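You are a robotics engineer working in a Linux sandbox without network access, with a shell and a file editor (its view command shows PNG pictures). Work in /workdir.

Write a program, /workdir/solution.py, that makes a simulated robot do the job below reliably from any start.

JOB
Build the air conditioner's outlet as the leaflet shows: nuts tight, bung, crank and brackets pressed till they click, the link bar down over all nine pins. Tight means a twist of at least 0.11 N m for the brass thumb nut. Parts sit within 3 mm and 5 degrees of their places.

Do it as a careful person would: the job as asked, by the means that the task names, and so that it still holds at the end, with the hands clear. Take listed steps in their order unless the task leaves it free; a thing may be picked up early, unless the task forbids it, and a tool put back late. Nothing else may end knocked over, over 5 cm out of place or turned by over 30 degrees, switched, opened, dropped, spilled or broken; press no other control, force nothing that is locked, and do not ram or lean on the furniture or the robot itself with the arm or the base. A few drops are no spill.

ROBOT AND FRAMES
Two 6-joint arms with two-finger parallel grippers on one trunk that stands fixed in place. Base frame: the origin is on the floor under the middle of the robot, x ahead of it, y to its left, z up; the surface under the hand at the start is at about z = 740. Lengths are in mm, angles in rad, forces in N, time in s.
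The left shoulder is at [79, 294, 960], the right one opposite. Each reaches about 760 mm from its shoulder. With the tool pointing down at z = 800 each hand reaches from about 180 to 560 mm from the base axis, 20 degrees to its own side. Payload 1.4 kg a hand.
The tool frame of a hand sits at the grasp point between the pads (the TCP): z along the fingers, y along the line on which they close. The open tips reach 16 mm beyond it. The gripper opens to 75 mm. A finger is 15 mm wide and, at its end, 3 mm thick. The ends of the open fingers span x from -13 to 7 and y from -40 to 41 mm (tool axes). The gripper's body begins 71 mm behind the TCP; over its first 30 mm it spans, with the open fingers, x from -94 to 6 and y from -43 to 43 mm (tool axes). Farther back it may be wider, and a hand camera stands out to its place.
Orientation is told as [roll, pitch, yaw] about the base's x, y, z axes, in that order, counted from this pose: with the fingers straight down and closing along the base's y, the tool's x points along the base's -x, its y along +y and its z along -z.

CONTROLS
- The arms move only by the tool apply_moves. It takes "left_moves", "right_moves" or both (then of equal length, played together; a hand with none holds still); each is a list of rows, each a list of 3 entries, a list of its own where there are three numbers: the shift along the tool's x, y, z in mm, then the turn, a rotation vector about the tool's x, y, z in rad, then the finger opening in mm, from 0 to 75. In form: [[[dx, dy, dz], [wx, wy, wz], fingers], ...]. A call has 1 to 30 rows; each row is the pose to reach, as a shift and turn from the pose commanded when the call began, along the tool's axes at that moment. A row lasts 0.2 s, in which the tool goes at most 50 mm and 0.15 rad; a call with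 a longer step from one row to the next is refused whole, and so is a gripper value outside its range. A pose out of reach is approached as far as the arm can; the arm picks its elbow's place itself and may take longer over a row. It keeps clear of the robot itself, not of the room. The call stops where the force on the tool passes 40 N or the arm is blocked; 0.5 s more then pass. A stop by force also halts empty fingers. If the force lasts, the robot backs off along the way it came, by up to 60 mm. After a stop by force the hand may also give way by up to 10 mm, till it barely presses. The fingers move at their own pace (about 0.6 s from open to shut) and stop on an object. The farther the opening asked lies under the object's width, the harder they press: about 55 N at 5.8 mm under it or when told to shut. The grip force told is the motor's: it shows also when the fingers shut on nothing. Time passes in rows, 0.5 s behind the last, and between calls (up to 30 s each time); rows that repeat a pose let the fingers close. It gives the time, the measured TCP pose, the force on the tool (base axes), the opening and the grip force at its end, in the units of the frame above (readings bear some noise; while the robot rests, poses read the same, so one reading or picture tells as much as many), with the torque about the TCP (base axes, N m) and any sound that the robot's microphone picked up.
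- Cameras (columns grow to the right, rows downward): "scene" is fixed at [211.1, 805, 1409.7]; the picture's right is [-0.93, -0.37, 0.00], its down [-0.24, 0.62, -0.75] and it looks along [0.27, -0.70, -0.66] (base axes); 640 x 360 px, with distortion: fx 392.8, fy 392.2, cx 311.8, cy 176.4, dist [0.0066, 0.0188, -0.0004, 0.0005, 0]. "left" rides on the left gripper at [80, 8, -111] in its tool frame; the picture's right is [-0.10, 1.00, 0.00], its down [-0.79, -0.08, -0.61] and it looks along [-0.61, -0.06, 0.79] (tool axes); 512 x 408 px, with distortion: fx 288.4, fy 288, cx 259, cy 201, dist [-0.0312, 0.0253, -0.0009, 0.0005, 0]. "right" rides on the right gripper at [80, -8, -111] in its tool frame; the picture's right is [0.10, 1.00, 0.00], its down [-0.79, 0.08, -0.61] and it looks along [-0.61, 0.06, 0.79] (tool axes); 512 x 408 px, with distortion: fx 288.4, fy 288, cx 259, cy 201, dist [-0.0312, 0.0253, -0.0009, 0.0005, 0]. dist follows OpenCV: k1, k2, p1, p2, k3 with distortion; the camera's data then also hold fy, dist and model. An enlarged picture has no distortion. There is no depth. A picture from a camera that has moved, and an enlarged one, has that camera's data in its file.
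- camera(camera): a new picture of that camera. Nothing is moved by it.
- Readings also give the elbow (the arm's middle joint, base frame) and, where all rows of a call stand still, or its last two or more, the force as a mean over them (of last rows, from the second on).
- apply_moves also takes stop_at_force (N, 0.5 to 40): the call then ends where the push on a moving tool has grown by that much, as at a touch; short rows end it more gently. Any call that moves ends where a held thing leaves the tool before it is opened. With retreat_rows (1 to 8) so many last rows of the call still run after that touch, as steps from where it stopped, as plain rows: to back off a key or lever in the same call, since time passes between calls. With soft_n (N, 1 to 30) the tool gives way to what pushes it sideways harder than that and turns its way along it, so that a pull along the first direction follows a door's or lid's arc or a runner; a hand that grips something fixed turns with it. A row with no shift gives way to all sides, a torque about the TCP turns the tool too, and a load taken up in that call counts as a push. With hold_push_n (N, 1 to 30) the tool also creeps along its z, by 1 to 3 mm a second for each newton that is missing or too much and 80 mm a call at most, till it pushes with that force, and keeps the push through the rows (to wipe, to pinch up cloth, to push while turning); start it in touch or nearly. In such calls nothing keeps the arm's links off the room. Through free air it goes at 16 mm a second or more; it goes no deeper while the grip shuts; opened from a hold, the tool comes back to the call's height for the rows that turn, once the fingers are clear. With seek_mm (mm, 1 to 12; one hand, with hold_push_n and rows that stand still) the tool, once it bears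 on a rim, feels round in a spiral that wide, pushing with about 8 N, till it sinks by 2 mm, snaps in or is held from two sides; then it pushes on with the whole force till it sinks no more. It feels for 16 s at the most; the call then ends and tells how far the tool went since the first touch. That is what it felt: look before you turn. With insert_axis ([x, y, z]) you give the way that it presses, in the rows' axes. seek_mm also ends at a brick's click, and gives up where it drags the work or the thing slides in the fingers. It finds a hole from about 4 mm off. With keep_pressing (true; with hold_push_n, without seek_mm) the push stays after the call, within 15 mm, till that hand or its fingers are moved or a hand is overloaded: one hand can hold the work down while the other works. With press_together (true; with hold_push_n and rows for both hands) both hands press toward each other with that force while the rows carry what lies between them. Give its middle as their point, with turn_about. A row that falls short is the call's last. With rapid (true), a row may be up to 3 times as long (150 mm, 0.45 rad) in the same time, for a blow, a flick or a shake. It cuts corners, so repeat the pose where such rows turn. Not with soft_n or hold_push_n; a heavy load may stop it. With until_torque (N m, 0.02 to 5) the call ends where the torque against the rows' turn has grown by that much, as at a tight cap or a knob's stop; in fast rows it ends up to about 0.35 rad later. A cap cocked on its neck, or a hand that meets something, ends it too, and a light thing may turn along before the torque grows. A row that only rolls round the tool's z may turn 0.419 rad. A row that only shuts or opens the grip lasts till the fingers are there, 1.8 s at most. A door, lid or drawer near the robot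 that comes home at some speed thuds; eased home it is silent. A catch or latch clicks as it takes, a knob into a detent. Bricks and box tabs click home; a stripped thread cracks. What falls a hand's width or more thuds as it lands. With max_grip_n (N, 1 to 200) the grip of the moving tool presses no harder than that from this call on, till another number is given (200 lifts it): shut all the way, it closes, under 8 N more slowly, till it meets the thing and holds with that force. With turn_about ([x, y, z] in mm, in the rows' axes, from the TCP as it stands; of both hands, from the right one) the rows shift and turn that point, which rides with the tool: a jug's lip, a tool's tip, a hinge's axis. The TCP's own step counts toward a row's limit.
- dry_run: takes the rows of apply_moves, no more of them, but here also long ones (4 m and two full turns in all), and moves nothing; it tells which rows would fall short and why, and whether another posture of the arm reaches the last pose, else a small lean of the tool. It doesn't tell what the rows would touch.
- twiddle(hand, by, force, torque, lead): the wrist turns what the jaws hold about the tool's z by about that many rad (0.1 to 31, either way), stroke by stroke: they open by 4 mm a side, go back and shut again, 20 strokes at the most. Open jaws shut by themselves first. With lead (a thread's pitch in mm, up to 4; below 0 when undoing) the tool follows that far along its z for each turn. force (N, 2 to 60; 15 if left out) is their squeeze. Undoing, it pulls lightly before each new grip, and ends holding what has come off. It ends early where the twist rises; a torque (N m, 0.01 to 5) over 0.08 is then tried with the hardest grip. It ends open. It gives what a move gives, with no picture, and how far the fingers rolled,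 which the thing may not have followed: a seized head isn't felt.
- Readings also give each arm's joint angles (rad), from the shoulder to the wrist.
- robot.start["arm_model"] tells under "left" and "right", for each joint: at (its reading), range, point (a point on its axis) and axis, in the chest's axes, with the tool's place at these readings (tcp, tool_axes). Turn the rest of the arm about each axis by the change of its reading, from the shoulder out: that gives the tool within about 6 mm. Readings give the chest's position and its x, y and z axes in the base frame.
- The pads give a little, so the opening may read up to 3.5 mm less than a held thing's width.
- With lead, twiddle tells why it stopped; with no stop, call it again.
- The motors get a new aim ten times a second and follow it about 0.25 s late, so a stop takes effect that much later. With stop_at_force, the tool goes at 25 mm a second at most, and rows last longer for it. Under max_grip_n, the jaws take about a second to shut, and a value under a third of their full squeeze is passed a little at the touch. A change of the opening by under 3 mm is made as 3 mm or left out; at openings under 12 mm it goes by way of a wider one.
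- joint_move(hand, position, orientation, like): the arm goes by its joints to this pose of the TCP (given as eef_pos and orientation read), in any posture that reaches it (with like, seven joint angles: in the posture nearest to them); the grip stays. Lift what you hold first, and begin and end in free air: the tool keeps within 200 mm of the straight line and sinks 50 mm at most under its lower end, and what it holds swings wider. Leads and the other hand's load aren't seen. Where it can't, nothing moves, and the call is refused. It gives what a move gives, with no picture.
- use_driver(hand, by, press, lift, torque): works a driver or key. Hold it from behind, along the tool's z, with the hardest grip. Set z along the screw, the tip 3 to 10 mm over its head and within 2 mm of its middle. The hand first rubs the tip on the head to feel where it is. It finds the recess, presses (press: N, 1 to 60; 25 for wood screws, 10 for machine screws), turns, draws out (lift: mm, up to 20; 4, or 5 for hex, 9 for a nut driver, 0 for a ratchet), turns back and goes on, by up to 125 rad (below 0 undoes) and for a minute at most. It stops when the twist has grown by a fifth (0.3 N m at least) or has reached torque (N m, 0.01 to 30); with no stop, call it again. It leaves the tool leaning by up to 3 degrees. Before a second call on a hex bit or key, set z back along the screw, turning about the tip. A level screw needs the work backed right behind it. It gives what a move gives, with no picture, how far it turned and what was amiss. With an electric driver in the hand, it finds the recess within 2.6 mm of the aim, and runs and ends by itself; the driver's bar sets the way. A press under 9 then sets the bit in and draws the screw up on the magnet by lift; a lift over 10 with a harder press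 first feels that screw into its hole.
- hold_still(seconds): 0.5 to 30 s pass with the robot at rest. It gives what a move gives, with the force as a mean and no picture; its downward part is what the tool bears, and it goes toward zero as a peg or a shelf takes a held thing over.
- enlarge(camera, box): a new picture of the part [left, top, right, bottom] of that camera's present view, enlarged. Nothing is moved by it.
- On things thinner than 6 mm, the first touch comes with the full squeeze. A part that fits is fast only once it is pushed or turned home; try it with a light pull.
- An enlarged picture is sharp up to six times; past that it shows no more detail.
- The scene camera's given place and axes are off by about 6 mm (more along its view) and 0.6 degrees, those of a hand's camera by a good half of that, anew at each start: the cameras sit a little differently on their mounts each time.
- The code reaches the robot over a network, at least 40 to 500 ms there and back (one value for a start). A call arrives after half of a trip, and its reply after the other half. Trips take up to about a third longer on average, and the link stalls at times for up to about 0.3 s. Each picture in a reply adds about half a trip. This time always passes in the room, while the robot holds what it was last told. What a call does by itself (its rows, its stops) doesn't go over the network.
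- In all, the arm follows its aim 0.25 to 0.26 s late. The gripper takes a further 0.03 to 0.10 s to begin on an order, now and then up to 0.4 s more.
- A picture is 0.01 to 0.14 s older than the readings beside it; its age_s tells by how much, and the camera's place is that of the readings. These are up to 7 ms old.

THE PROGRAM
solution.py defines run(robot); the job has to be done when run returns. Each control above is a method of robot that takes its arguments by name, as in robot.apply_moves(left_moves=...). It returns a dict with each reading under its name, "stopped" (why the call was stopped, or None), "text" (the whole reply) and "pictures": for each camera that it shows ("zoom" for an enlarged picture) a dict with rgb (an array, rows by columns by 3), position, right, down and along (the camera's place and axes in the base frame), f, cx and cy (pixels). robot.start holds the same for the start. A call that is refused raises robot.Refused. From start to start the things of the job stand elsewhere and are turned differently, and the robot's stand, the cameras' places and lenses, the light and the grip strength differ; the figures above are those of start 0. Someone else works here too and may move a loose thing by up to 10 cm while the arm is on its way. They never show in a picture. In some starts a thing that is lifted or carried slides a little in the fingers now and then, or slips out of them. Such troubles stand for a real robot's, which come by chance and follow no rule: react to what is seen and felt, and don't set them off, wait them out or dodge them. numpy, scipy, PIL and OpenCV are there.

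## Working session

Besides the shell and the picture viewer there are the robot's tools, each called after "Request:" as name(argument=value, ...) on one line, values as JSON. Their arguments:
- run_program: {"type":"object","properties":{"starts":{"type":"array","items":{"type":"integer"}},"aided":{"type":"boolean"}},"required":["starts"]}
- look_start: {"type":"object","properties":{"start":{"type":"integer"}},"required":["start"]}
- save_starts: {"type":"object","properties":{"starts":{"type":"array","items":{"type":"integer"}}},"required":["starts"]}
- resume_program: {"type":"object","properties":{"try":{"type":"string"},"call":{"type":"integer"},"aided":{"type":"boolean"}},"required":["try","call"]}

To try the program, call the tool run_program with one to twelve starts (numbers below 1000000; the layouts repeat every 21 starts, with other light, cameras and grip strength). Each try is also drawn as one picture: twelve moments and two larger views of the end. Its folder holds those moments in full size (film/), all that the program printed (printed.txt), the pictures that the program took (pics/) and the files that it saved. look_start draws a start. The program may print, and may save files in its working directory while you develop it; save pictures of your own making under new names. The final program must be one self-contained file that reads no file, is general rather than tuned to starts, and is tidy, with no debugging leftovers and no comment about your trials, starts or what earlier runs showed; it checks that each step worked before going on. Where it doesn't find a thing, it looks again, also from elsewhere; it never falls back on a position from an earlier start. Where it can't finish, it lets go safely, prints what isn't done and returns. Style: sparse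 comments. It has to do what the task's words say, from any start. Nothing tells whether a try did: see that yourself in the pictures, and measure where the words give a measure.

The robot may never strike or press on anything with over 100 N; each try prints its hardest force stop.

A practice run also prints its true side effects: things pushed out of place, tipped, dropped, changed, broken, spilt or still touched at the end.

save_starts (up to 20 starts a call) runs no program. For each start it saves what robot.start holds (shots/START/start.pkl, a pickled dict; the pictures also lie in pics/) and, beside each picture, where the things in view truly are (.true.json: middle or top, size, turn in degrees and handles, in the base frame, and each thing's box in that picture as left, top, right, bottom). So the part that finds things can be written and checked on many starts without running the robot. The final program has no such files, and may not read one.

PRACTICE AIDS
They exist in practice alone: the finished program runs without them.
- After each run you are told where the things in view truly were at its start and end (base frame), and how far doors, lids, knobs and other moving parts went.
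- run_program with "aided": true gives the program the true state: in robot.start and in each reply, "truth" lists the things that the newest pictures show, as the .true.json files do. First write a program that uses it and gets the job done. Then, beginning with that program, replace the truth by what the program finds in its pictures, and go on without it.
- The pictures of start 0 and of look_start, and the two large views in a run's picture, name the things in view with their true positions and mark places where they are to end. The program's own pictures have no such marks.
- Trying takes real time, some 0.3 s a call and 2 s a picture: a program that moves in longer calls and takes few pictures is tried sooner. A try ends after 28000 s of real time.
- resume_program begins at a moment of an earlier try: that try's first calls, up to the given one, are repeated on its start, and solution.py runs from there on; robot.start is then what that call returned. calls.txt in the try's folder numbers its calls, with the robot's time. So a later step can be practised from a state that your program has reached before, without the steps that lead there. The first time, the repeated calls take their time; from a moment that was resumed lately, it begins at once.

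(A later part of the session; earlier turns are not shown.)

```bash
cd /workdir; cut -c1-170 runs/018_start18/out.txt | grep -v "  thing " | awk '/FIT bung/{n=0} {n++} n<=9 || p; /FIT motor/{p=1}' | head -110
```

```text
   9 c6 fingers left True [ 0.6 -0.9  1.   0.3 -0.2  0.1]
  46 c31 fingers right True [-1.   6.5  0.4  0.1  0.1 -0.1]
  76 c51 FIT bung [-20.   42.    6.2] cpu29
 109 c55     v28 see bung 1.00/62 s6 [-0.   0.   3.2 -0.3 -0.2 -0.3] 
 109 c55   examine bung True [211.3  79.9 740.3] y-0 t0 w1.55
 109 c55  carry bung left w17.0 cost4.4 from [212.3  80.  765.8] y180 t0 to [517.4 121.2 771.4] y180 t0 base
 112 c57     v29 see bung 0.22/59 s7 [ 2.4 -0.7  1.  -0.1  0.1  0. ] BAD
 112 c57 PRINT again: the bung does not lie as it did
 115 c60     v31 see bung 1.00/62 s5 [ 0.   0.   2.9 -0.3 -0.2 -0.3] 
 115 c60   examine bung True [210.6  79.3 740.2] y-0 t0 w1.55
 115 c60  carry bung left w17.0 cost4.4 from [211.6  79.3 765.7] y180 t0 to [517.3 121.4 771.4] y180 t0 base
 178 c105     v57 see base 0.91/90 s4 [ 2.4 -1.1 -1.  -0.1 -0.  -0.2] 
 178 c105     v57 see parts block 0.83/97 s3 [-1.5 -0.9  2.1  0.1  0.1  0. ] 
 178 c106     v58 see motor 0.79/171 s0 [-0.1  0.   0.3 -0.1 -0.2  0. ] 
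 178 c106   examine motor True [ 373.6 -285.9  740. ] y179 t0 w1.23
 178 c106  carry motor right w28.1 cost2.5 from [ 373.6 -285.9  759.5] y-171 t0 to [487.6 -55.5 763. ] y-80 t0 base
 182 c108     v59 see motor 0.94/137 s1 [-0.2  0.7  0.4 -0.  -0.1  0.2] 
 186 c110     v60 see motor 0.89/136 s1 [ 0.6  0.1  0.4 -0.  -0.3 -0. ] 
 189 c112     v61 see motor 0.84/165 s1 [ 0.3  0.3  0.2 -0.2 -0.2 -0.2] 
 194 c116     v62 held motor 0.82/138 s2 [ 0.  -0.3 -0.   0.5 -1.8  0.6] 
 194 c116  place w 26.1 56.8 inhand [-0.1 -0.1 -0.2  0.4 -1.7  0.6]
 199 c119     v63 see base 0.96/149 s0 [-0.9 -0.  -0.3  0.   0.1 -0.1] 
 199 c120     v64 see base 0.99/209 s1 [ 0.2 -0.  -0.  -0.   0.  -0. ] 
 199 c120     v64 held motor 0.69/108 s1 [ 0.6  0.1 -0.8 -0.1 -0.2 -0.1] 
 203 c122     v65 see base 0.96/199 s1 [ 0.1  0.1  0.4  0.  -0.  -0. ] 
 203 c122     v65 held motor 0.69/112 s0 [ 0.2  0.  -0.3  0.4  0.3  0.1] 
 203 c122    misfit [ 1.4 19.1 19.2] [-1.2  0.7] F [array([6.2, 4. , 1.1])]
 206 c124     v66 see base 0.98/200 s1 [-0.1  0.2  0.2 -0.  -0.   0. ] 
 206 c124     v66 held motor 0.72/112 s0 [ 0.3  0.  -0.4  0.1  0.1  0.1] 
 206 c124    misfit [ 1.5 19.2 19.3] [-1.3  0.7] F [array([4.2, 3.7, 0.8])]
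 210 c126     v67 see base 0.97/200 s0 [-0.1  0.1 -0.   0.   0.   0. ] 
 210 c126     v67 held motor 0.72/112 s0 [ 0.2 -0.  -0.3  0.1 -0.1  0.2] 
 210 c126    misfit [ 1.2 19.6 19.7] [-0.9  0.9] F [array([0.1, 0.5, 1.1])]
 213 c128     v68 see base 0.95/200 s7 [-0.6  0.4  0.1 -0.   0.   0. ] 
 213 c128     v68 held motor 0.69/111 s0 [ 0.2  0.  -0.4  0.1 -0.2  0.2] 
 213 c128    misfit [ 1.2 18.1 18.3] [-0.6  1. ] F [array([ 2.3,  2.4, -0.4])]
 215 c130     v69 see base 0.95/203 s0 [-0.1  0.   0.1  0.1 -0.1 -0.1] 
 215 c130     v69 held motor 0.68/113 s1 [ 0.3 -0.  -0.5 -0.1  0.1  0.3] 
 215 c130    misfit [ 0.8 13.6 13.6] [-0.4  0.6] F [array([0.4, 0.2, 1. ])]
 217 c132     v70 see base 0.96/151 s1 [-0.8  0.4  0.2 -0.  -0.  -0. ] 
 220 c134     v71 see base 0.96/199 s13 [-0.9  0.7  0.  -0.   0.   0. ] 
 220 c134     v71 held motor 0.72/112 s0 [ 0.2  0.  -0.3 -0.   0.2  0.2] 
 220 c134    misfit [ 0.8 17.7 17.8] [-0.7  0.3] F [array([2.4, 1.4, 0.1])]
 223 c136     v72 see base 0.95/199 s4 [-0.5  0.3 -0.  -0.   0.  -0. ] 
 223 c136     v72 held motor 0.69/112 s0 [ 0.1  0.  -0.1  0.   0.   0.2] 
 223 c136    misfit [ 0.8 17.9 18.1] [-0.7  0.4] F [array([ 3.6,  1.9, -0.7])]
 226 c138     v73 see base 0.94/199 s6 [-0.4  0.5 -0.  -0.   0.  -0. ] 
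 226 c138     v73 held motor 0.68/111 s0 [ 0.  -0.  -0.1  0.1  0.   0.2] 
 226 c138    misfit [ 1.  17.9 18.1] [-0.7  0.7] F [array([ 3.5,  1.9, -1. ])]
 230 c140     v74 see base 0.95/200 s1 [-0.1  0.1  0.  -0.  -0.  -0. ] 
 230 c140     v74 held motor 0.71/112 s0 [ 0.2 -0.  -0.3 -0.1 -0.   0.2] 
 230 c140    misfit [ 0.8 17.4 17.6] [-0.6  0.5] F [array([ 2.9,  0.6, -0.6])]
 232 c142     v75 see base 0.94/203 s0 [-0.1  0.1 -0.3  0.1 -0.2 -0.2] 
 232 c142     v75 held motor 0.70/113 s0 [ 0.2  0.  -0.4 -0.1  0.2  0.1] 
 232 c142    misfit [ 1.  13.7 13.9] [-0.4  1. ] F [array([-0.3, -0.4,  0.6])]
 234 c144     v76 see base 0.95/152 s0 [-0.3 -0.3  0.1 -0.  -0.  -0.2] 
 237 c146     v77 see base 0.96/200 s2 [ 0.1 -0.2 -0.3  0.  -0.  -0.1] 
 237 c146     v77 held motor 0.70/111 s0 [ 0.1  0.  -0.1  0.1  0.   0.2] 
 237 c146    misfit [ 1.1 18.5 18.7] [-0.7  0.9] F [array([-2.6, -1.8,  0.1])]
 240 c148     v78 see base 0.95/198 s0 [ 0.1 -0.1 -0.   0.  -0.  -0. ] 
 240 c148     v78 held motor 0.69/111 s0 [-0.   0.  -0.   0.  -0.   0.3] 
 240 c148    misfit [ 1.3 18.  18.2] [-1.2  0.4] F [array([ 2.3,  1.8, -1.1])]
 244 c150     v79 see base 0.95/197 s0 [ 0. -0.  0.  0. -0. -0.] 
 244 c150     v79 held motor 0.70/110 s0 [ 0.  -0.   0.   0.1  0.   0.3] 
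 244 c150    misfit [ 1.3 17.9 18.2] [-1.2  0.4] F [array([ 2.2,  0.8, -0.3])]
 247 c152     v80 see base 0.94/199 s8 [-0.6  0.3  0.2 -0.   0.1 -0. ] 
 247 c152     v80 held motor 0.71/112 s0 [ 0.2  0.  -0.2 -0.1  0.1  0.2] 
 247 c152    misfit [ 1.4 17.4 17.6] [-1.4  0.2] F [array([ 4.5,  4. , -0.6])]
 249 c154     v81 see base 0.94/204 s0 [ 0.4 -0.4 -0.3  0.1 -0.2 -0.2] 
 249 c154     v81 held motor 0.67/112 s0 [ 0.2 -0.  -0.3 -0.   0.2  0.1] 
 249 c154    misfit [ 1.  13.5 13.7] [-0.4  0.9] F [array([-5.9, -3.1,  0.3])]
 251 c156     v82 see base 0.95/151 s1 [-0.  -0.5 -0.3  0.   0.  -0.2] 
 254 c158     v83 see base 0.95/198 s5 [-0.5  0.2 -0.1 -0.   0.1 -0.1] 
 254 c158     v83 held motor 0.73/110 s0 [-0.   0.   0.   0.1 -0.   0.2] 
 254 c158    misfit [ 0.9 19.4 19.7] [0.6 0.6] F [array([-0.8, -1.5,  0.1])]
 258 c160     v84 see base 0.96/199 s13 [-0.9  0.8 -0.2 -0.   0.  -0. ] 
 258 c160     v84 held motor 0.73/111 s0 [ 0.  -0.  -0.1 -0.  -0.2  0.2] 
 258 c160    misfit [ 0.3 17.9 18.1] [-0.1  0.3] F [array([ 2.2,  1.3, -0.8])]
 260 c162     v85 see base 0.95/203 s1 [-1.2  0.8  0.   0.  -0.2 -0.1] 
 260 c162     v85 held motor 0.73/111 s1 [ 0.3 -0.  -0.5 -0.2  0.1  0.3] 
 260 c162    misfit [ 0.6 13.4 13.6] [-0.3 -0.4] F [array([-3.6, -2. ,  0.2])]
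 263 c163  placed F [-2.5 -1.9  1.3]
 267 c166     v86 see base 0.96/155 s0 [-0.4 -0.2  0.1  0.  -0.  -0.2] 
 267 c167     v87 see base 0.95/234 s0 [ 0.2 -0.1  0.1  0.  -0.  -0. ] 
 267 c167     v87 see motor 0.82/113 s0 [-0.8 -0.2  0.9 -0.3  0.3  0.4] 
 267 c167  measure motor (array([158.2,  12.2,   4.8]), array([ 0.2, -0.8,  0.9, -0.2, -0.2,  0.4])) base [471.1 102.8] -90.7
 267 c167 FITTED motor True base [471.1 102.8 739.6] y-91 t0
 267 c167 FIT nut [132.   13.   23.3] cpu48
 273 c170     v88 see base 0.96/126 s1 [-0.3  0.6 -0.  -0.   0.   0.2] 
 273 c170     v88 see parts block 1.00/62 s3 [-1.1  0.7  1.3 -0.2 -0.1 -0.1] 
 273 c171     v89 see nut 0.96/88 s1 [-0.   0.   1.1 -0.  -0.3  0.3] 
 273 c171   examine nut True [385.4 -64.2 740.1] y0 t0 w1.42
 273 c171  carry nut right w19.8 cost2.8 from [386.3 -64.2 762.4] y-180 t0 to [482.8 -30.4 785.1] y104 t0 base
 278 c174     v90 see nut 0.94/82 s2 [ 0.  -0.9  1.  -0.1  0.   0.2] 
 281 c176     v91 see nut 0.96/81 s1 [0.1 0.  0.5 0.1 0.1 0.2] 
 284 c178     v92 see nut 0.92/107 s6 [-0.9  0.6  0.5 -0.3 -0.1  0.1] 
 289 c182     v93 held nut 0.65/71 s2 [-0.3 -0.   0.6  0.   0.1 -2. ] 
 289 c182  place w 18.5 56.9 inhand [ 0.4  0.   0.5  0.1 -0.1 -1.9]
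 294 c185     v94 see base 0.98/145 s1 [ 1.  -0.5 -0.  -0.   0.1 -0.2] 
 294 c186     v95 see base 0.94/125 s8 [-0.2 -0.1 -0.3 -0.   0.4 -0. ] 
 294 c186     v95 held nut 0.66/49 s0 [ 0.1  0.  -0.1  0.1  0.2 -0.8] 
 298 c188     v96 see base 0.96/85 s2 [-0.  -0.6 -0.2 -0.1  0.1 -0. ] 
 298 c188     v96 held nut 0.67/54 s1 [-0.1 -0.   0.4 -0.   0.3 -0.5] 
 298 c188    misfit [ 2.  17.5 17.5] [-1.2 -1.4] F [array([0.8, 0.9, 0.2])]
 301 c190     v97 see base 0.94/84 s1 [-0.2  0.1  0.  -0.   0.1 -0. ] 
 301 c190     v97 held nut 0.66/55 s0 [-0.2  0.   0.3  0.1  0.1 -0.4] 
 301 c190    misfit [ 2.4 17.3 17.3] [-1.5 -1.7] F [array([-1.3, -0.8, -1.3])]
 304 c192     v98 see base 0.94/85 s2 [-0.1  0.3  0.  -0.   0.   0. ] 
 304 c192     v98 held nut 0.68/54 s0 [-0.2 -0.   0.4  0.1  0.  -0.3] 
 304 c192    misfit [ 2.9 16.7 16.8] [-1.8 -2.1] F [array([ 2.2,  2.2, -0.1])]
```

```bash
cd /workdir && r=runs/018_start18; python mont.py v/a.png 4 0.75 $r/v027.jpg $r/v028.jpg $r/v029.jpg $r/v062.jpg $r/v065.jpg $r/v093.jpg $r/v096.jpg $r/v087.jpg 2>&1 | tail -1; ls $r | head -20 | tr '\n' ' '; cat mont.py
```

```text
calls.txt film film.png out.txt pics printed.txt solution.py v028.jpg v029.jpg v031.jpg v032.jpg v034.jpg v035.jpg v037.jpg v038.jpg v040.jpg v041.jpg v043.jpg v044.jpg v046.jpg import sys, numpy as np, cv2
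def mont(ims, cols, out, scale=1.0):
    ims=[cv2.imread(i) if isinstance(i,str) else i for i in ims]
    if scale!=1: ims=[cv2.resize(i,None,fx=scale,fy=scale,interpolation=cv2.INTER_AREA if scale<1 else cv2.INTER_CUBIC) for i in ims]
    h=max(i.shape[0] for i in ims); w=max(i.shape[1] for i in ims)
    rows=(len(ims)+cols-1)//cols
    M=np.zeros((rows*h,cols*w,3),np.uint8)
    for k,i in enumerate(ims):
        M[(k//cols)*h:(k//cols)*h+i.shape[0],(k%cols)*w:(k%cols)*w+i.shape[1]]=i
    cv2.imwrite(out,M)
if __name__=='__main__':
    mont(sys.argv[4:],int(sys.argv[2]),sys.argv[1],float(sys.argv[3]))
```

```bash
cd /workdir && grep -v -E "  thing |misfit|see base|see parts" runs/018_start1/out.txt | cut -c1-190 | sed -n '/FIT crank/,$p' | awk '!/held/ || /BAD/ || n++<6' | head -90
```

```text
 149 c84 FIT crank [158.   13.   25.6] cpu32
 157 c88     v43 see crank 0.83/123 s4 [-0.1 -0.2  1.6  2.6 -1.2 -0. ] 
 157 c88   examine crank True [184.9 -65.4 746.9] y-58 t88 w1.33
 157 c88  carry crank left w28.1 cost11.8 from [216.7 -40.8 759.5] y57 t43 to [326.4 398.  795. ] y150 t45 table
 172 c92     v44 see crank 0.87/104 s10 [ 2.3  0.2  0.  -3.  -0.9 -0.2] 
 173 c93     ! l F [-3.9  2.6  0.5] M [0.03, -0.07, 0.07] z779.6 w 41.9 left hand out of reach, approached as far as the arm can: row 3 (row 3: the arm would meet the robot's body; short by 
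 173 c94     v45 see crank 0.85/110 s8 [ 2.   0.8  0.5 -1.7 -0.   0.2] 
 176 c96     v46 see crank 0.67/139 s3 [ 0.9  0.6  0.1 -1.2 -0.2  0.3] 
 184 c101     v47 held crank 0.70/123 s3 [-0.  -0.7 -0.9 -0.6 -0.4  1.1] 
 184 c101  place w 26.7 54.5 inhand [ 3.  -0.5  3.3 -0.6 -1.   1.7]
 192 c105     v49 held crank 0.68/103 s1 [ 0.4  0.  -0.5 -0.1  0.4 -0.5] 
 196 c107  placed F [-0.9 -0.8  0.9]
 203 c111     v50 see vane block 1.00/118 s13 [-2.8  0.4  1.3  0.   0.   0. ] 
 203 c111   forget crank [311.6 398.  761.4] y-30 t1
 203 c111   forget crank [311.6 398.  761.4] y-30 t1
 203 c111 PRINT again: the crank is not where it seemed to be
 206 c114     v51 see vane block 0.99/117 s2 [-0.7 -0.3  0.8  0.  -0.  -0.1] 
 206 c115     v52 see crank 0.93/123 s2 [-0.1 -0.1  1.6  0.7 -0.9  0. ] 
 206 c115   examine crank True [311.5 407.4 762. ] y32 t90 w1.47
 206 c115  carry crank left w28.1 cost12.7 from [297.6 445.7 774.3] y127 t45 to [323.3 397.5 794.9] y150 t45 table
 214 c118     v53 see crank 0.80/67 s2 [-1.   0.4 -0.3 -0.2 -0.4  0.1] 
 217 c120     v54 see crank 0.64/33 s0 [-0.1  0.3  0.2 -0.2 -0.4  0. ] 
 220 c122     v55 see crank 0.00/0 s0 [0. 0. 0. 0. 0. 0.] BAD
 229 c126 PRINT again: the fingers did not close on the crank
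 234 c129     v56 see vane block 0.98/120 s4 [-1.2  0.4  1.   0.   0.  -0. ] 
 234 c130     v57 see crank 0.93/117 s2 [-0.1 -0.   1.6  0.5 -0.8  0. ] 
 234 c130   examine crank True [318.  408.9 762. ] y34 t90 w1.46
 234 c130  carry crank left w28.1 cost12.0 from [303.1 446.7 773.2] y129 t45 to [322.4 398.  794.9] y150 t45 table
 242 c133     v58 see crank 0.85/85 s2 [-0.7  1.6  0.1  0.2 -0.5  0.2] 
 245 c135     v59 see crank 0.80/62 s1 [-0.4  0.6  0.4  0.  -0.2  0. ] 
 249 c137     v60 see crank 0.59/28 s7 [ 0.   1.  -0.2 -1.4 -0.2 -0.4] 
 256 c142     v61 held crank 0.71/130 s14 [ 2.  -0.  -3.1 -2.7 -1.   1.5] 
 256 c142  place w 25.4 54.9 inhand [ 4.5 -0.7  4.7 -1.4 -1.6  1.6]
 259 c143     ! l F [ 0.3 -0.2 -0.1] M [0.01, 0.0, -0.03] z842.1 w 0.0 stopped in row 5 (left hand): the held thing left the tool; the commanded pose is now the measured one
 259 c144     v62 held crank 0.09/111 s3 [-0.2  0.   0.3  1.1 -0.   0.6] BAD
 259 c144     v62 held crank 0.22/108 s5 [ 5.4 -1.3 -0.6  1.   6.7 -0.3] BAD
 263 c146 PRINT again: the crank has left the fingers
 268 c149     v63 see vane block 1.00/105 s2 [-0.6  0.1  1.1  0.   0.  -0.1] 
 268 c149   forget crank [309.6 405.3 816.5] y-9 t75
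 268 c149   forget vane [260.8 513.5 739.9] y-168 t1
 268 c149   forget crank [309.6 405.3 816.5] y-9 t75
 268 c149 PRINT again: the crank is not where it seemed to be
 270 c151     v64 see vane block 1.00/131 s3 [-1.7 -0.4  0.4 -0.1  0.1 -0. ] 
 270 c152     v65 see crank 0.94/128 s4 [-0.1  0.1  2.1 -0.3 -1.   0. ] 
 270 c152   examine crank True [303.6 453.9 747.3] y13 t90 w1.39
 270 c152  carry crank left w13.0 cost14.2 from [302.3 471.  761.1] y99 t5 to [454.6 269.3 764.2] y-96 t6 table
 280 c155     v66 see crank 0.91/111 s2 [ 1.1  1.1  0.6  0.4 -0.9  0.2] 
 283 c157     v67 see crank 0.90/111 s8 [-0.4  1.4  0.6  0.1 -0.5  0.4] 
 286 c159     v68 see crank 0.86/143 s3 [ 0.1  1.1  0.8  0.  -0.5  0.3] 
 293 c164     v69 held crank 0.82/101 s2 [ 0.7 -0.  -0.1 -1.2  0.2  0.1] 
 293 c164  place w 12.0 54.9 inhand [ 0.6 -0.2 -0.6 -1.   0.6  0. ]
 300 c168     v71 held crank 0.90/75 s1 [ 0.3  0.1 -0.3 -0.6 -0.   0.1] 
 305 c170  placed F [-2.7 -0.2  2.5]
 313 c175     v72 see vane block 0.87/63 s1 [-0.5 -0.   0.5  0.1 -0.   0. ] 
 313 c176     v73 see crank 1.00/124 s2 [ 0.2  0.1 -0.  -0.9  2.4 -0.1] 
 313 c176   examine crank True [456.4 286.5 750.7] y161 t89 w1.36
 313 c176  carry crank right w28.1 cost8.5 from [443.4 247.1 762.1] y-92 t49 to [493.5 -65.  805.9] y90 t40 base
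 326 c180     v74 see crank 0.82/99 s3 [ 0.8 -0.6  1.3  1.  -0.   0.6] 
 330 c182     v75 see crank 0.78/111 s2 [ 0.1 -0.6  0.8  0.6  0.   0.3] 
 333 c184     v76 see crank 0.62/129 s5 [-1.  -0.   0.   0.4  0.3  0.2] 
 337 c188  place w 27.5 55.1 inhand [-0.1 -0.   0.6  0.3 -0.2 -0.9]
 454 c266 PRINT again: the crank does not go in
 460 c270     v117 see crank 0.66/113 s32 [-9.3 -8.7 20.4  3.6 -2.6 -2.7] 
 460 c270   examine crank True [491.9 -47.5 762.8] y-91 t3 w0.97
 460 c270  carry crank right w13.0 cost2.7 from [488.9 -48.7 800. ] y179 t13 to [486.5 -51.7 802.5] y-180 t10 base
 467 c272     v118 see crank 0.64/78 s12 [-2.4 -3.   2.8 -1.9  0.8  1.6] 
 470 c274     v119 see crank 0.81/87 s6 [-1.  -0.4  1.7 -0.7  0.1  1.2] 
 474 c276     v120 see crank 0.80/116 s5 [-1.3 -0.4  1.2 -0.5  0.6  0.9] 
 481 c281  place w 12.0 55.6 inhand [ 0.5  0.2 -0.3  0.2  1.3 -0.6]
 519 c308  placed F [ 1.8  0.7 -0.1]
 520 c309     ! r F [4.7 3.  3.2] M [-0.01, 0.05, -0.03] z802.4 w 12.0
 521 c310     ! r F [5.6 2.6 7.5] M [-0.03, 0.01, -0.01] z801.9 w 12.0
 522 c311     ! r F [3.8 1.8 9.5] M [0.03, 0.01, -0.02] z801.3 w 12.0
 523 c312     ! r F [-4.3 -1.7 10.1] M [-0.02, -0.03, 0.0] z800.5 w 12.0
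 523 c313     ! r F [ 1.2  2.4 16.9] M [-0.01, 0.0, -0.01] z799.5 w 12.0
 524 c314     ! r F [-1.5  0.1 19.6] M [-0.03, 0.04, 0.02] z797.8 w 12.0 heard: snap
 525 c315     ! r F [-1.4  0.8 22.4] M [-0.02, 0.06, 0.01] z797.1 w 12.0
 526 c316     ! r F [ 1.3  2.1 25.3] M [-0.1, 0.12, -0.02] z795.4 w 12.0
 527 c317     ! r F [-1.   0.4 27.3] M [-0.05, 0.06, 0.06] z792.5 w 12.0
 528 c318     ! r F [ 0.6  1.2 31.8] M [-0.03, 0.01, -0.02] z789.6 w 12.0
 529 c319     ! r F [-2.8  0.9 35.4] M [0.03, 0.03, -0.02] z788.5 w 12.0
 530 c320     ! r F [-2.3  1.3 26.2] M [-0.15, 0.01, 0.0] z792.9 w 12.0
 530 c321     ! r F [-2.  -0.8 22. ] M [-0.11, -0.06, 0.0] z797.2 w 12.0
 531 c322     ! r F [-3.8 -1.6 10. ] M [-0.14, 0.03, 0.01] z799.2 w 12.0
 532 c323     ! r F [-5.9 -2.5  5.5] M [-0.11, -0.07, -0.01] z800.4 w 12.0
 533 c324     ! r F [5.  3.3 5.3] M [-0.19, 0.06, 0.0] z801.3 w 12.0
 534 c325     ! r F [ 5.2  3.  -1. ] M [-0.05, -0.02, -0.01] z802.5 w 12.0
 538 c329     v136 see crank 0.91/86 s1 [-0.8 -0.5 -1.6 -0.1 -0.1  1. ] 
 538 c329  measure crank (array([158.5,  12.2,  27. ]), array([ 0.5, -0.8, -1.6,  0.1, -0.1,  1. ])) base [474.6 105.4] -89.8
 538 c329 FITTED crank True base [474.6 105.4 739.5] y-90 t0
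```

```bash
cd /workdir && r=runs/018_start18; q=runs/018_start1; python mont.py v/a.png 4 0.72 $r/v029.jpg $r/v065.jpg $r/v093.jpg $r/v096.jpg $q/v047.jpg $q/v059.jpg $q/v060.jpg $q/v061.jpg $q/v076.jpg $q/v081.jpg $q/v117.jpg $q/v136.jpg; grep "robot's body" $q/out.txt | head -3; sed -n '/c188  place/,/c266/p' $q/out.txt | grep misfit | cut -c1-100 | head -32
```

```text
 173 c93     ! l F [-3.9  2.6  0.5] M [0.03, -0.07, 0.07] z779.6 w 41.9 left hand out of reach, approached as far as the arm can: row 3 (row 3: the arm would meet the robot's body; short by 4.0 mm and 0.0 rad)
 350 c194    misfit [ 1.9 13.4 13.5] [ 1.8 -0.7] F [array([-1.1,  0.6, -0.2])]
 353 c196    misfit [ 1.9 13.7 13.9] [ 1.8 -0.5] F [array([-2.2, -0.6, -0.1])]
 356 c198    misfit [ 1.2 13.1 13.2] [1.1 0.6] F [array([2.5, 0. , 0.7])]
 360 c200    misfit [ 0.9 13.4 13.5] [0.8 0.5] F [array([-1.1,  0.1, -0.1])]
 362 c202    misfit [ 3.3 13.3 13.6] [2.1 2.6] F [array([-3.3, -1.3,  4.5])]
 367 c206    misfit [ 0.9 13.8 13.9] [0.1 0.9] F [array([-1.5,  0.1, -0.7])]
 370 c208    misfit [ 1.5 14.2 14.3] [1.2 0.9] F [array([-0.3, -1.1,  0. ])]
 374 c210    misfit [ 1.5 14.1 14.1] [1.1 1. ] F [array([ 1.8, -0.6, -0.5])]
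 377 c212    misfit [ 0.5 13.4 13.5] [0.1 0.5] F [array([-1. , -0.6, -1. ])]
 379 c214    misfit [0.5 8.2 8.4] [0.3 0.4] F [array([-2.5, -0.6,  0.8])]
 384 c218    misfit [ 1.6 14.4 14.4] [1.2 1. ] F [array([-1.9,  0.4,  0.7])]
 388 c220    misfit [ 1.6 14.5 14.5] [1.3 0.9] F [array([-2.5, -0.5,  0.4])]
 391 c222    misfit [ 1.1 13.3 13.4] [0.8 0.7] F [array([ 0.8, -0.3,  0.4])]
 394 c224    misfit [ 1.  13.3 13.4] [0.5 0.8] F [array([ 2.2, -0.5,  0.2])]
 396 c226    misfit [ 3.3 13.  13.3] [2.6 2.1] F [array([-3. , -1. ,  3.4])]
 402 c230    misfit [ 0.6 13.9 14. ] [0.5 0.4] F [array([-1. ,  0.8,  0.5])]
 405 c232    misfit [ 0.9 14.4 14.4] [0.7 0.6] F [array([-2. , -0.2,  1.2])]
 408 c234    misfit [ 0.8 14.2 14.3] [0.5 0.7] F [array([ 0.4, -1.7,  0.3])]
 411 c236    misfit [ 0.7 14.1 14.2] [0.3 0.6] F [array([-2.2,  0.4,  0.8])]
 414 c238    misfit [0.4 9.4 9.6] [-0.1  0.4] F [array([ 0.3, -0.2,  1.1])]
 419 c242    misfit [ 1.5 14.3 14.4] [1.1 1. ] F [array([-2.1, -0.3,  0.3])]
 422 c244    misfit [ 1.2 14.  14. ] [0.5 1. ] F [array([1.3, 0.4, 0.6])]
 425 c246    misfit [ 0.9 13.9 13.9] [0.5 0.7] F [array([-0.2, -0.1,  0.3])]
 428 c248    misfit [ 1.  14.2 14.3] [0.8 0.4] F [array([1.9, 0.3, 0.5])]
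 431 c250    misfit [ 2.7 13.1 13.3] [1.5 2.2] F [array([ 1.4, -1. ,  3.9])]
 436 c254    misfit [ 1.2 13.4 13.6] [-0.   1.1] F [array([ 1.2,  0.3, -0.3])]
 439 c256    misfit [ 0.9 13.5 13.6] [0.  0.9] F [array([ 1.9,  0.5, -0.1])]
 442 c258    misfit [ 1.  14.1 14.3] [0.4 0.8] F [array([-1.2, -1. ,  0.3])]
 446 c260    misfit [ 1.9 14.4 14.5] [1.6 0.8] F [array([ 0.8,  0.8, -0.4])]
 448 c262    misfit [0.5 8.3 8.5] [ 0.4 -0.2] F [array([-0.1, -0.1,  0.8])]
```

View /workdir/v/a.png

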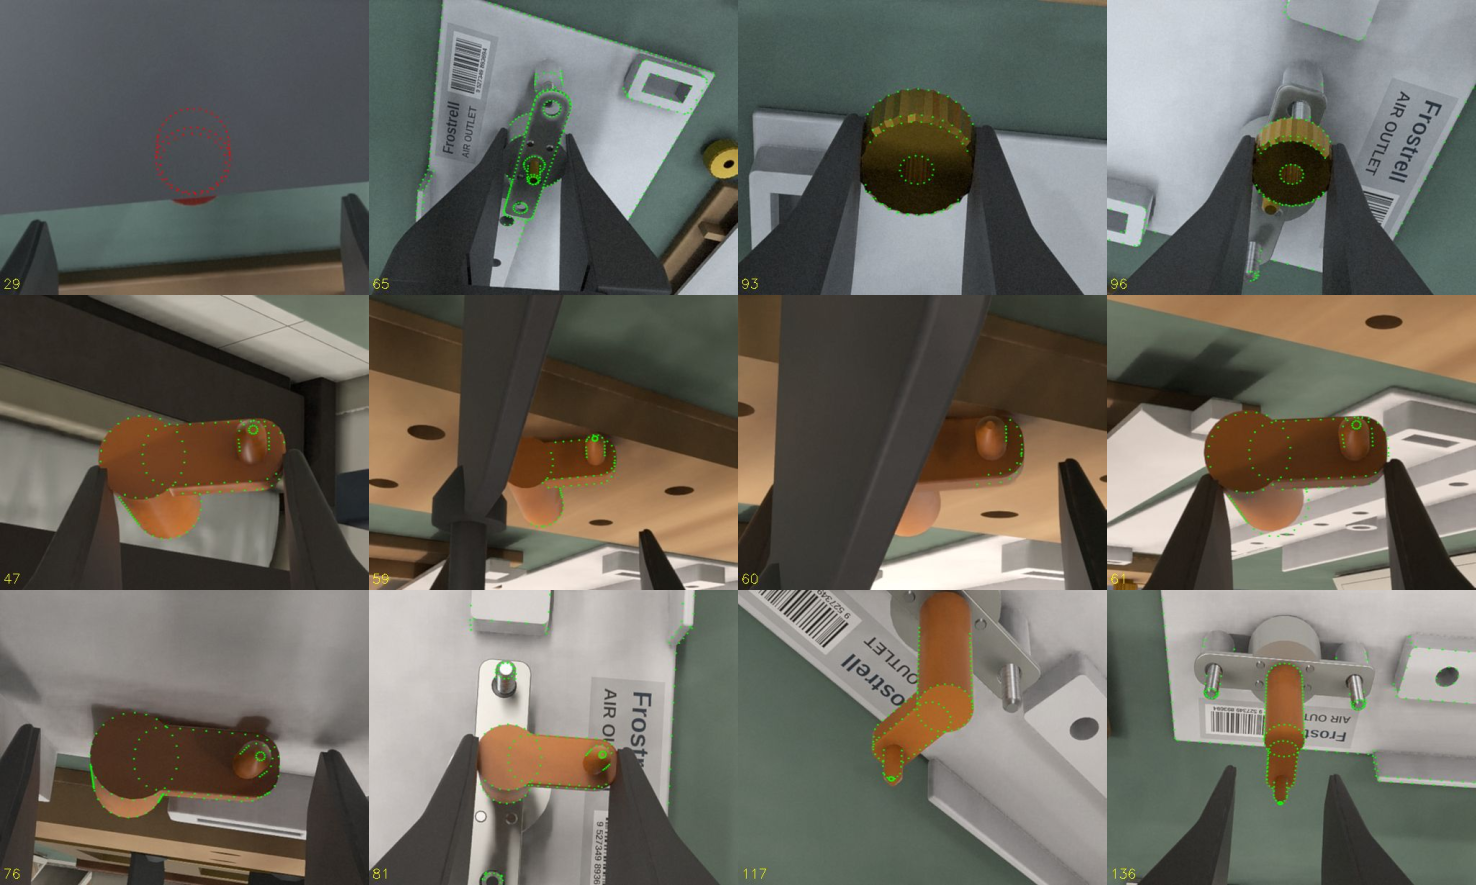

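```bash
cd /workdir && grep -v -E "  thing |misfit|see base|see parts|see vane b" runs/018_start8/out.txt | cut -c1-170 | sed -n '/FIT brack/,$p' | awk '!/held/ || /BAD/' | head -66; echo ...; sed -n '/FIT louvre/,$p' runs/018_start8/out.txt | cut -c1-140 | grep -v "see base" | head -40
```

```text
  85 c51 FIT bracket [-195.   -39.     4.7] cpu28
 114 c54     v28 see bracket 0.83/153 s1 [-0.1  0.1 -1.4 -0.4 -0.5  0.3] 
 114 c54   examine bracket True [ 232.6 -336.1  745.6] y135 t90 w1.30
 114 c54  carry bracket right w30.0 cost9.0 from [ 247.  -368.1  758.2] y114 t30 to [422.1 210.1 779.4] y-88 t60 base
 120 c56     v29 see bracket 0.79/167 s7 [ 0.  -1.1  0.2 -2.3 -0.7 -0.1] 
 124 c58     v30 see bracket 0.79/165 s4 [ 0.2 -0.1 -0.1 -1.6 -0.6  0.2] 
 127 c60     v31 see bracket 0.77/201 s6 [ 0.1 -0.7 -0.1 -1.3 -0.5  0.1] 
 135 c65  place w 29.2 49.8 inhand [ 0.7 -0.  -0.3 -0.2 -2.7  0.5]
 166 c81  placed F [-2.1 -1.7  1.7]
 166 c82     ! r F [-4.7 -4.6  3.6] M [0.21, 0.03, 0.05] z778.7 w 29.2
 168 c83     ! r F [1.8 1.1 6.8] M [0.12, 0.03, 0.06] z776.9 w 29.2
 169 c84     ! r F [-2.6 -4.6 13.2] M [0.1, -0.02, 0.0] z774.5 w 29.2
 170 c85     ! r F [ 2.7  1.4 15.2] M [0.08, 0.03, 0.01] z773.2 w 29.2
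 171 c86     ! r F [-0.4 -0.6 17.4] M [0.29, -0.06, -0.03] z771.0 w 29.2
 172 c87     ! r F [ 2.   2.2 20. ] M [0.21, 0.03, 0.04] z768.4 w 29.2
 173 c88     ! r F [ 1.7  1.8 23.6] M [0.35, -0.03, 0.05] z763.8 w 29.2 heard: snap
 174 c89     ! r F [-3.2 -3.6 27.8] M [0.55, -0.22, 0.05] z758.3 w 29.2
 175 c90     ! r F [ 0.6  0.8 29.8] M [0.38, 0.01, 0.11] z757.1 w 29.0
 176 c91     ! r F [-3.4 -2.4 34.2] M [0.57, -0.21, -0.13] z755.6 w 29.2
 178 c92     ! r F [-2.6 -2.9  7.5] M [0.38, 0.01, -0.22] z774.6 w 29.2
 179 c93     ! r F [5.8 5.8 1.2] M [0.45, 0.03, 0.17] z776.4 w 29.2
 180 c94     ! r F [-2.6 -2.7  8. ] M [0.42, -0.07, -0.09] z774.2 w 29.2
 181 c95     ! r F [ 1.8  1.7 12.7] M [0.13, 0.1, -0.17] z772.3 w 29.2
 182 c96     ! r F [-2.5 -2.9 17.9] M [0.38, -0.24, -0.29] z770.4 w 29.2
 183 c97     ! r F [-2.8 -4.7 22.5] M [0.41, -0.23, -0.16] z767.1 w 29.2
 184 c98     ! r F [ 2.   0.  24.8] M [0.21, -0.06, -0.08] z761.2 w 29.2
 185 c99     ! r F [-3.  -6.8 32.5] M [0.33, -0.41, -0.2] z757.9 w 29.2
 186 c100     ! r F [-5.8 -7.8 34.6] M [0.38, -0.49, -0.32] z756.5 w 29.2
 187 c101     ! r F [ 1.1 -1.8 35.6] M [0.05, -0.24, -0.19] z756.5 w 29.3
 188 c102     ! r F [ 1.2 -2.9 25.8] M [-0.11, -0.07, 0.1] z762.3 w 29.2
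 189 c103     ! r F [ 0.9 -1.3 14.5] M [0.02, 0.13, 0.15] z771.4 w 29.2
 190 c104     ! r F [ 5.5  7.  -1.9] M [0.24, 0.09, 0.22] z777.3 w 29.2
 198 c108     v41 see bracket 0.00/0 s0 [ 0.  0.  0. -0. -0.  0.] BAD
 198 c108  measure bracket None base [469.1  30.6] -87.6
 198 c108 PRINT again: the bracket does not show in its place
 201 c111   examine bracket False [422.  223.8 747.3] y-88 t0 w1.30
 205 c114   examine bracket False [422.  223.8 747.3] y-88 t0 w1.30
 205 c114   forget bracket [422.  223.8 747.3] y-88 t0
 205 c114 PRINT again: the bracket is not where it seemed to be
 210 c117   examine bracket False [ 224.3 -123.7  745.8] y-102 t90 w1.30
 213 c118     ! r F [ 0.4 -0.4  2.8] M [-0.03, 0.04, 0.07] z774.8 w 75.1 stopped in row 5 (right hand): the force on the tool passed its limit at 54 N (the readings are f
 217 c122     v49 see bracket 0.72/172 s1 [ 0.1  0.6 -0.6 -1.7  0.3  0.7] 
 217 c122   examine bracket True [ 224.5 -124.2  745.8] y81 t89 w1.22
 217 c122  carry bracket right w30.0 cost13.4 from [ 220.2 -141.3  760.7] y-104 t1 to [ 371.8 -340.4  760.4] y-120 t0 table
 225 c123     ! r F [-0.1  0.1  0.6] M [0.0, 0.0, -0.05] z834.9 w 75.1 right hand out of reach, approached as far as the arm can: row 9 (row 9: the arm would meet the rob
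 226 c124     ! r F [-0.1  0.1  0.1] M [0.03, 0.03, 0.01] z834.5 w 70.0 right hand out of reach, approached as far as the arm can: row 1 (row 1: the arm would meet the ro
 226 c125     v50 see bracket 0.72/159 s1 [ 0.3  1.   0.4 -0.3  0.   0. ] 
 228 c126     ! r F [-0.1  0.2  1.9] M [0.0, -0.01, 0.01] z829.0 w 43.9 right hand out of reach, approached as far as the arm can: row 2 (row 2: the arm would meet the ro
 228 c127     v51 see bracket 0.73/160 s0 [ 0.1  0.1  0.2 -0.3  0.1 -0. ] 
 232 c129     v52 see bracket 0.77/206 s1 [ 0.1  0.2  0.1 -0.6  0.3  0. ] 
 241 c133 PRINT again: the fingers did not close on the bracket
 246 c137     v54 see bracket 0.70/171 s1 [ 0.1 -0.4 -0.5 -1.9  0.4 -0.1] 
 246 c137   examine bracket True [ 225.4 -123.2  745.8] y77 t88 w1.23
 246 c137  carry bracket right w30.0 cost13.4 from [ 221.1 -140.3  760.8] y-104 t2 to [ 371.8 -340.4  760.4] y-120 t0 table
 257 c140     v55 see bracket 0.72/160 s0 [ 0.2  0.1  0.1 -0.3 -0.2  0.1] 
 260 c142     v56 see bracket 0.76/160 s3 [-0.4  0.4  0.  -0.9  0.2  0.1] 
 264 c144     v57 see bracket 0.72/206 s1 [ 0.3  0.1  0.3 -0.4  0.2  0.1] 
 274 c148 PRINT again: the fingers did not close on the bracket
 279 c152     v59 see bracket 0.78/171 s2 [-0.1  0.5 -0.1 -2.3  0.6  0.7] 
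 279 c152   examine bracket True [ 225.  -123.3  745.9] y76 t88 w1.28
 279 c152  carry bracket right w30.0 cost13.4 from [ 220.8 -140.3  761. ] y-104 t2 to [ 371.8 -340.4  760.4] y-120 t0 table
 289 c155     v60 see bracket 0.72/160 s0 [ 0.2 -0.1 -0.1 -0.1 -0.2  0.1] 
 293 c157     v61 see bracket 0.76/160 s1 [ 0.1  0.5  0.  -0.7  0.1  0.1] 
 296 c159     v62 see bracket 0.70/206 s0 [-0.1 -0.  -0.  -0.5  0.2  0. ] 
 307 c163 PRINT again: the fingers did not close on the bracket
 311 c167     v64 see bracket 0.77/172 s2 [-0.   0.5 -0.3 -2.1  0.4  0.7] 
...
 740 c366 FIT louvre [  0.  -39.   27.5] cpu129
 746 c367     ! r F [ 1.9 -2.9  2.6] M [0.02, 0.02, 0.05] z1043.9 w 75.1 right hand out of reach, approached as far as the arm can: row 14 (
 750 c369     v132 see louvre 0.98/109 s21 [-9.5  1.2  0.5  0.2 -0.4 -3.8] 
 750 c369  carry louvre left w42.0 cost2.5 from [327.3  49.5 770.9] y87 t0 to [427.4  25.  776.7] y93 t0 base
 756 c371     v133 see louvre 1.00/86 s4 [-0.4  1.4  0.6 -0.3  0.2 -0.4] 
 759 c373     v134 see louvre 1.00/86 s0 [ 0.1 -0.  -0.1 -0.1 -0.  -0. ] 
 763 c375     v135 see louvre 1.00/86 s1 [ 0.1 -0.1 -0.2 -0.1 -0.1  0. ] 
 771 c380     v136 held louvre 1.00/58 s0 [ 0.   0.1 -0.3  0.1  0.4 -0.1] 
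 771 c380  place w 41.0 49.5 inhand [ 0.5  0.1 -2.2  0.2 -0.   0.1]
 774 c383     v138 held louvre 0.95/58 s0 [-0.  -0.   0.  -0.  -0.2 -0. ] 
 778 c385     v139 held louvre 0.97/58 s0 [-0.  -0.1  0.1 -0.  -0.   0. ] 
 778 c385    misfit [ 0.6 10.5 13. ] [0.1 0.6] F [array([-1.5,  3. , -0.3])]
 782 c387     v140 held louvre 0.97/58 s0 [-0.  -0.   0.1 -0.   0.1  0. ] 
 782 c387    misfit [ 0.5 10.6 12.7] [0.1 0.5] F [array([-1.5,  1.1,  0. ])]
 785 c389     v141 held louvre 0.97/58 s0 [-0.  -0.   0.1 -0.   0.1  0. ] 
 785 c389    misfit [ 0.5 10.9 12.4] [0.1 0.4] F [array([ 1.7, -0.9,  0.3])]
 789 c391     v142 held louvre 0.97/58 s0 [-0. -0.  0. -0.  0.  0.] 
 789 c391    misfit [ 1.2 10.7 11.3] [-0.6  0.7] F [array([ 2.4, -1.1, -1.1])]
 792 c393     v143 held louvre 1.00/58 s0 [ 0.  -0.  -0.   0.   0.1  0. ] 
 792 c393    misfit [0.6 5.2 5.8] [-0.1  0.3] F [array([-0.3,  0.2,  0.7])]
 794 c394  placed F [ 0.3 -0.6  1.3]
 798 c398     v145 see louvre 1.00/85 s2 [-0.5  0.  -3.3  1.4 -0.  -0.1] 
 798 c398  measure louvre (array([ -0.1, -39.5,  24.2]), array([ 0.1,  0.5, -3.3, -0.1, -1.4, -0.1])) base [466.2  25.9] -86.7
 798 c398 FITTED louvre True base [466.2  25.9 739.7] y-87 t0
 806 c400 END cpu134
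```

```bash
cd /workdir && grep -h "out of reach" runs/018_start*/out.txt | cut -c1-330 | head -12; grep -rh "out of reach" runs/00*/printed.txt runs/01[0-6]*/out.txt 2>/dev/null | cut -c1-400 | head -3; sed -n '/FIT nut/,$p' runs/018_start18/out.txt | grep -E "misfit|PRINT" | cut -c1-100 | awk '$5+0<14 || $6+0<14 ||/PRINT/' | head -20; grep -E "misfit|measure|FIT " runs/018_start5/out.txt | cut -c1-150 | head -24
```

```text
 173 c93     ! l F [-3.9  2.6  0.5] M [0.03, -0.07, 0.07] z779.6 w 41.9 left hand out of reach, approached as far as the arm can: row 3 (row 3: the arm would meet the robot's body; short by 4.0 mm and 0.0 rad)
 225 c123     ! r F [-0.1  0.1  0.6] M [0.0, 0.0, -0.05] z834.9 w 75.1 right hand out of reach, approached as far as the arm can: row 9 (row 9: the arm would meet the robot's body; short by 14.0 mm and 0.0 rad)
 226 c124     ! r F [-0.1  0.1  0.1] M [0.03, 0.03, 0.01] z834.5 w 70.0 right hand out of reach, approached as far as the arm can: row 1 (row 1: the arm would meet the robot's body; short by 26.0 mm and 0.0 rad)
 228 c126     ! r F [-0.1  0.2  1.9] M [0.0, -0.01, 0.01] z829.0 w 43.9 right hand out of reach, approached as far as the arm can: row 2 (row 2: the arm would meet the robot's body; short by 10.0 mm and 0.0 rad)
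 746 c367     ! r F [ 1.9 -2.9  2.6] M [0.02, 0.02, 0.05] z1043.9 w 75.1 right hand out of reach, approached as far as the arm can: row 14 (row 14: joint 4 at its end (1 is at the shoulder); short by 12.0 mm and 0.052 rad)
 298 c188    misfit [ 2.  17.5 17.5] [-1.2 -1.4] F [array([0.8, 0.9, 0.2])]
 301 c190    misfit [ 2.4 17.3 17.3] [-1.5 -1.7] F [array([-1.3, -0.8, -1.3])]
 304 c192    misfit [ 2.9 16.7 16.8] [-1.8 -2.1] F [array([ 2.2,  2.2, -0.1])]
 307 c194    misfit [ 2.1 16.8 16.9] [-1.4 -1.5] F [array([ 2.6,  0.8, -0.9])]
 310 c196    misfit [ 2.3 16.1 16.2] [-1.1 -1.9] F [array([ 0.6, -0.4,  4.9])]
 315 c200    misfit [ 2.6 16.9 17. ] [-1.5 -2. ] F [array([-1.5, -0.6,  0.1])]
 318 c202    misfit [ 2.  17.7 17.8] [-1.3 -1.5] F [array([-1.1, -0.9, -0.2])]
 321 c204    misfit [ 1.7 17.8 17.8] [-1.2 -1.1] F [array([ 2.1,  0.3, -0.8])]
 324 c206    misfit [ 2.8 16.7 16.7] [-2.2 -1.7] F [array([2.7, 1.5, 0.1])]
 327 c208    misfit [ 2.  16.1 16.1] [-1.5 -1.2] F [array([-0.1, -1.3,  5.5])]
 332 c212    misfit [ 1.4 18.1 18.1] [-1.1 -0.7] F [array([-0.9, -0.7,  0.2])]
 335 c214    misfit [ 2.4 16.8 16.8] [-1.9 -1.3] F [array([1.7, 1.5, 0.7])]
 338 c216    misfit [ 1.3 18.  18. ] [-1.  -0.8] F [array([ 0.3, -0.2,  0.7])]
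 342 c218    misfit [ 1.4 18.1 18.1] [-1.2 -0.7] F [array([0.8, 0.2, 0.9])]
 344 c220    misfit [ 0.8 12.5 12.5] [-0.6 -0.5] F [array([-0.5, -0.1, -0.1])]
 349 c224    misfit [ 2.3 17.1 17.1] [-1.5 -1.7] F [array([-0.4,  0.3, -0.4])]
 352 c226    misfit [ 3.2 16.1 16.2] [-2.4 -2.1] F [array([ 3.4,  2. , -0.9])]
 356 c228    misfit [ 2.  17.3 17.3] [-1.3 -1.5] F [array([1.4, 1.5, 0.2])]
 359 c230    misfit [ 2.1 17.1 17.2] [-1.3 -1.6] F [array([-2.1, -0.7, -1.1])]
 361 c232    misfit [ 2.4 16.  16. ] [-1.9 -1.5] F [array([-7. , -3.3,  5. ])]
  77 c51 FIT vane [-65.  13.   5.] cpu25
 133 c73    misfit [ 1.  13.9 14.1] [-0.6 -0.7] F [array([-1.8,  1.1,  0.2])]
 136 c75    misfit [ 0.9 13.7 13.9] [-0.6 -0.7] F [array([-2.4,  1.1,  0.3])]
 140 c77    misfit [ 0.4 12.8 12.8] [0.3 0.2] F [array([-3.6,  1.9,  0.5])]
 142 c79    misfit [0.4 6.4 6.6] [0.  0.3] F [array([-3. ,  1.9,  0.1])]
 148 c84  measure vane (array([-65.5,  12.4,   5.6]), array([-0.5, -0.6,  0.6, -0. ,  0.1,  0.2])) base [497.7  62.1] -95.6
 148 c84 FIT vane [-105.   13.    5.] cpu33
 182 c108    misfit [ 1.5 12.6 12.7] [-0.5 -1.3] F [array([ 0.4, -0.2,  0.6])]
 186 c110    misfit [ 1.5 11.7 11.7] [-1.3 -0.6] F [array([ 2.1, -0.5, -0.3])]
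 189 c112    misfit [ 1.  13.  13.2] [ 0.3 -0.9] F [array([-2.7,  0.9, -0.3])]
 192 c114    misfit [ 1.  11.9 12. ] [-0.6 -0.7] F [array([-1.4,  1.1, -0.3])]
 194 c116    misfit [0.7 8.3 8.4] [-0.2 -0.5] F [array([ 0.3, -0.1,  2. ])]
 199 c120    misfit [ 1.2 11.6 11.6] [-1.1 -0.4] F [array([ 2.7,  0. , -0.3])]
 202 c122    misfit [ 1.  12.5 12.6] [ 0.1 -0.9] F [array([-0.1,  0. , -0.1])]
 206 c124    misfit [ 0.8 12.1 12.1] [-0.7 -0.3] F [array([ 3.3, -1.3, -1.3])]
 209 c126    misfit [ 1.3 11.7 11.8] [-1.1 -0.6] F [array([ 2.3, -0.5, -0.2])]
 211 c128    misfit [0.5 6.9 7.1] [-0.1 -0.4] F [array([-1.4,  1.2,  1. ])]
 217 c133  measure vane (array([-104.8,   12.5,    5.6]), array([ 0.2, -0.5,  0.6, -0.1,  0.1,  0.2])) base [497.6  61.6] -95.7
 217 c133 FIT vane [-145.   13.    5.] cpu39
 249 c154    misfit [ 1.  12.1 12.2] [-0.9  0.3] F [array([ 1. , -0.7,  0.4])]
 252 c156    misfit [ 2.  11.6 11.9] [-1.9  0.5] F [array([ 2.8, -1.4, -1.1])]
 255 c158    misfit [ 0.2 12.5 12.6] [-0.1  0.1] F [array([ 0.3, -1.1,  0.1])]
 257 c160    misfit [0.8 8.5 8.6] [0.5 0.4] F [array([-0.4, -0.3,  2.7])]
 262 c164    misfit [ 0.8 11.5 11.6] [-0.6  0.4] F [array([-1.4,  0.4, -0.2])]
```

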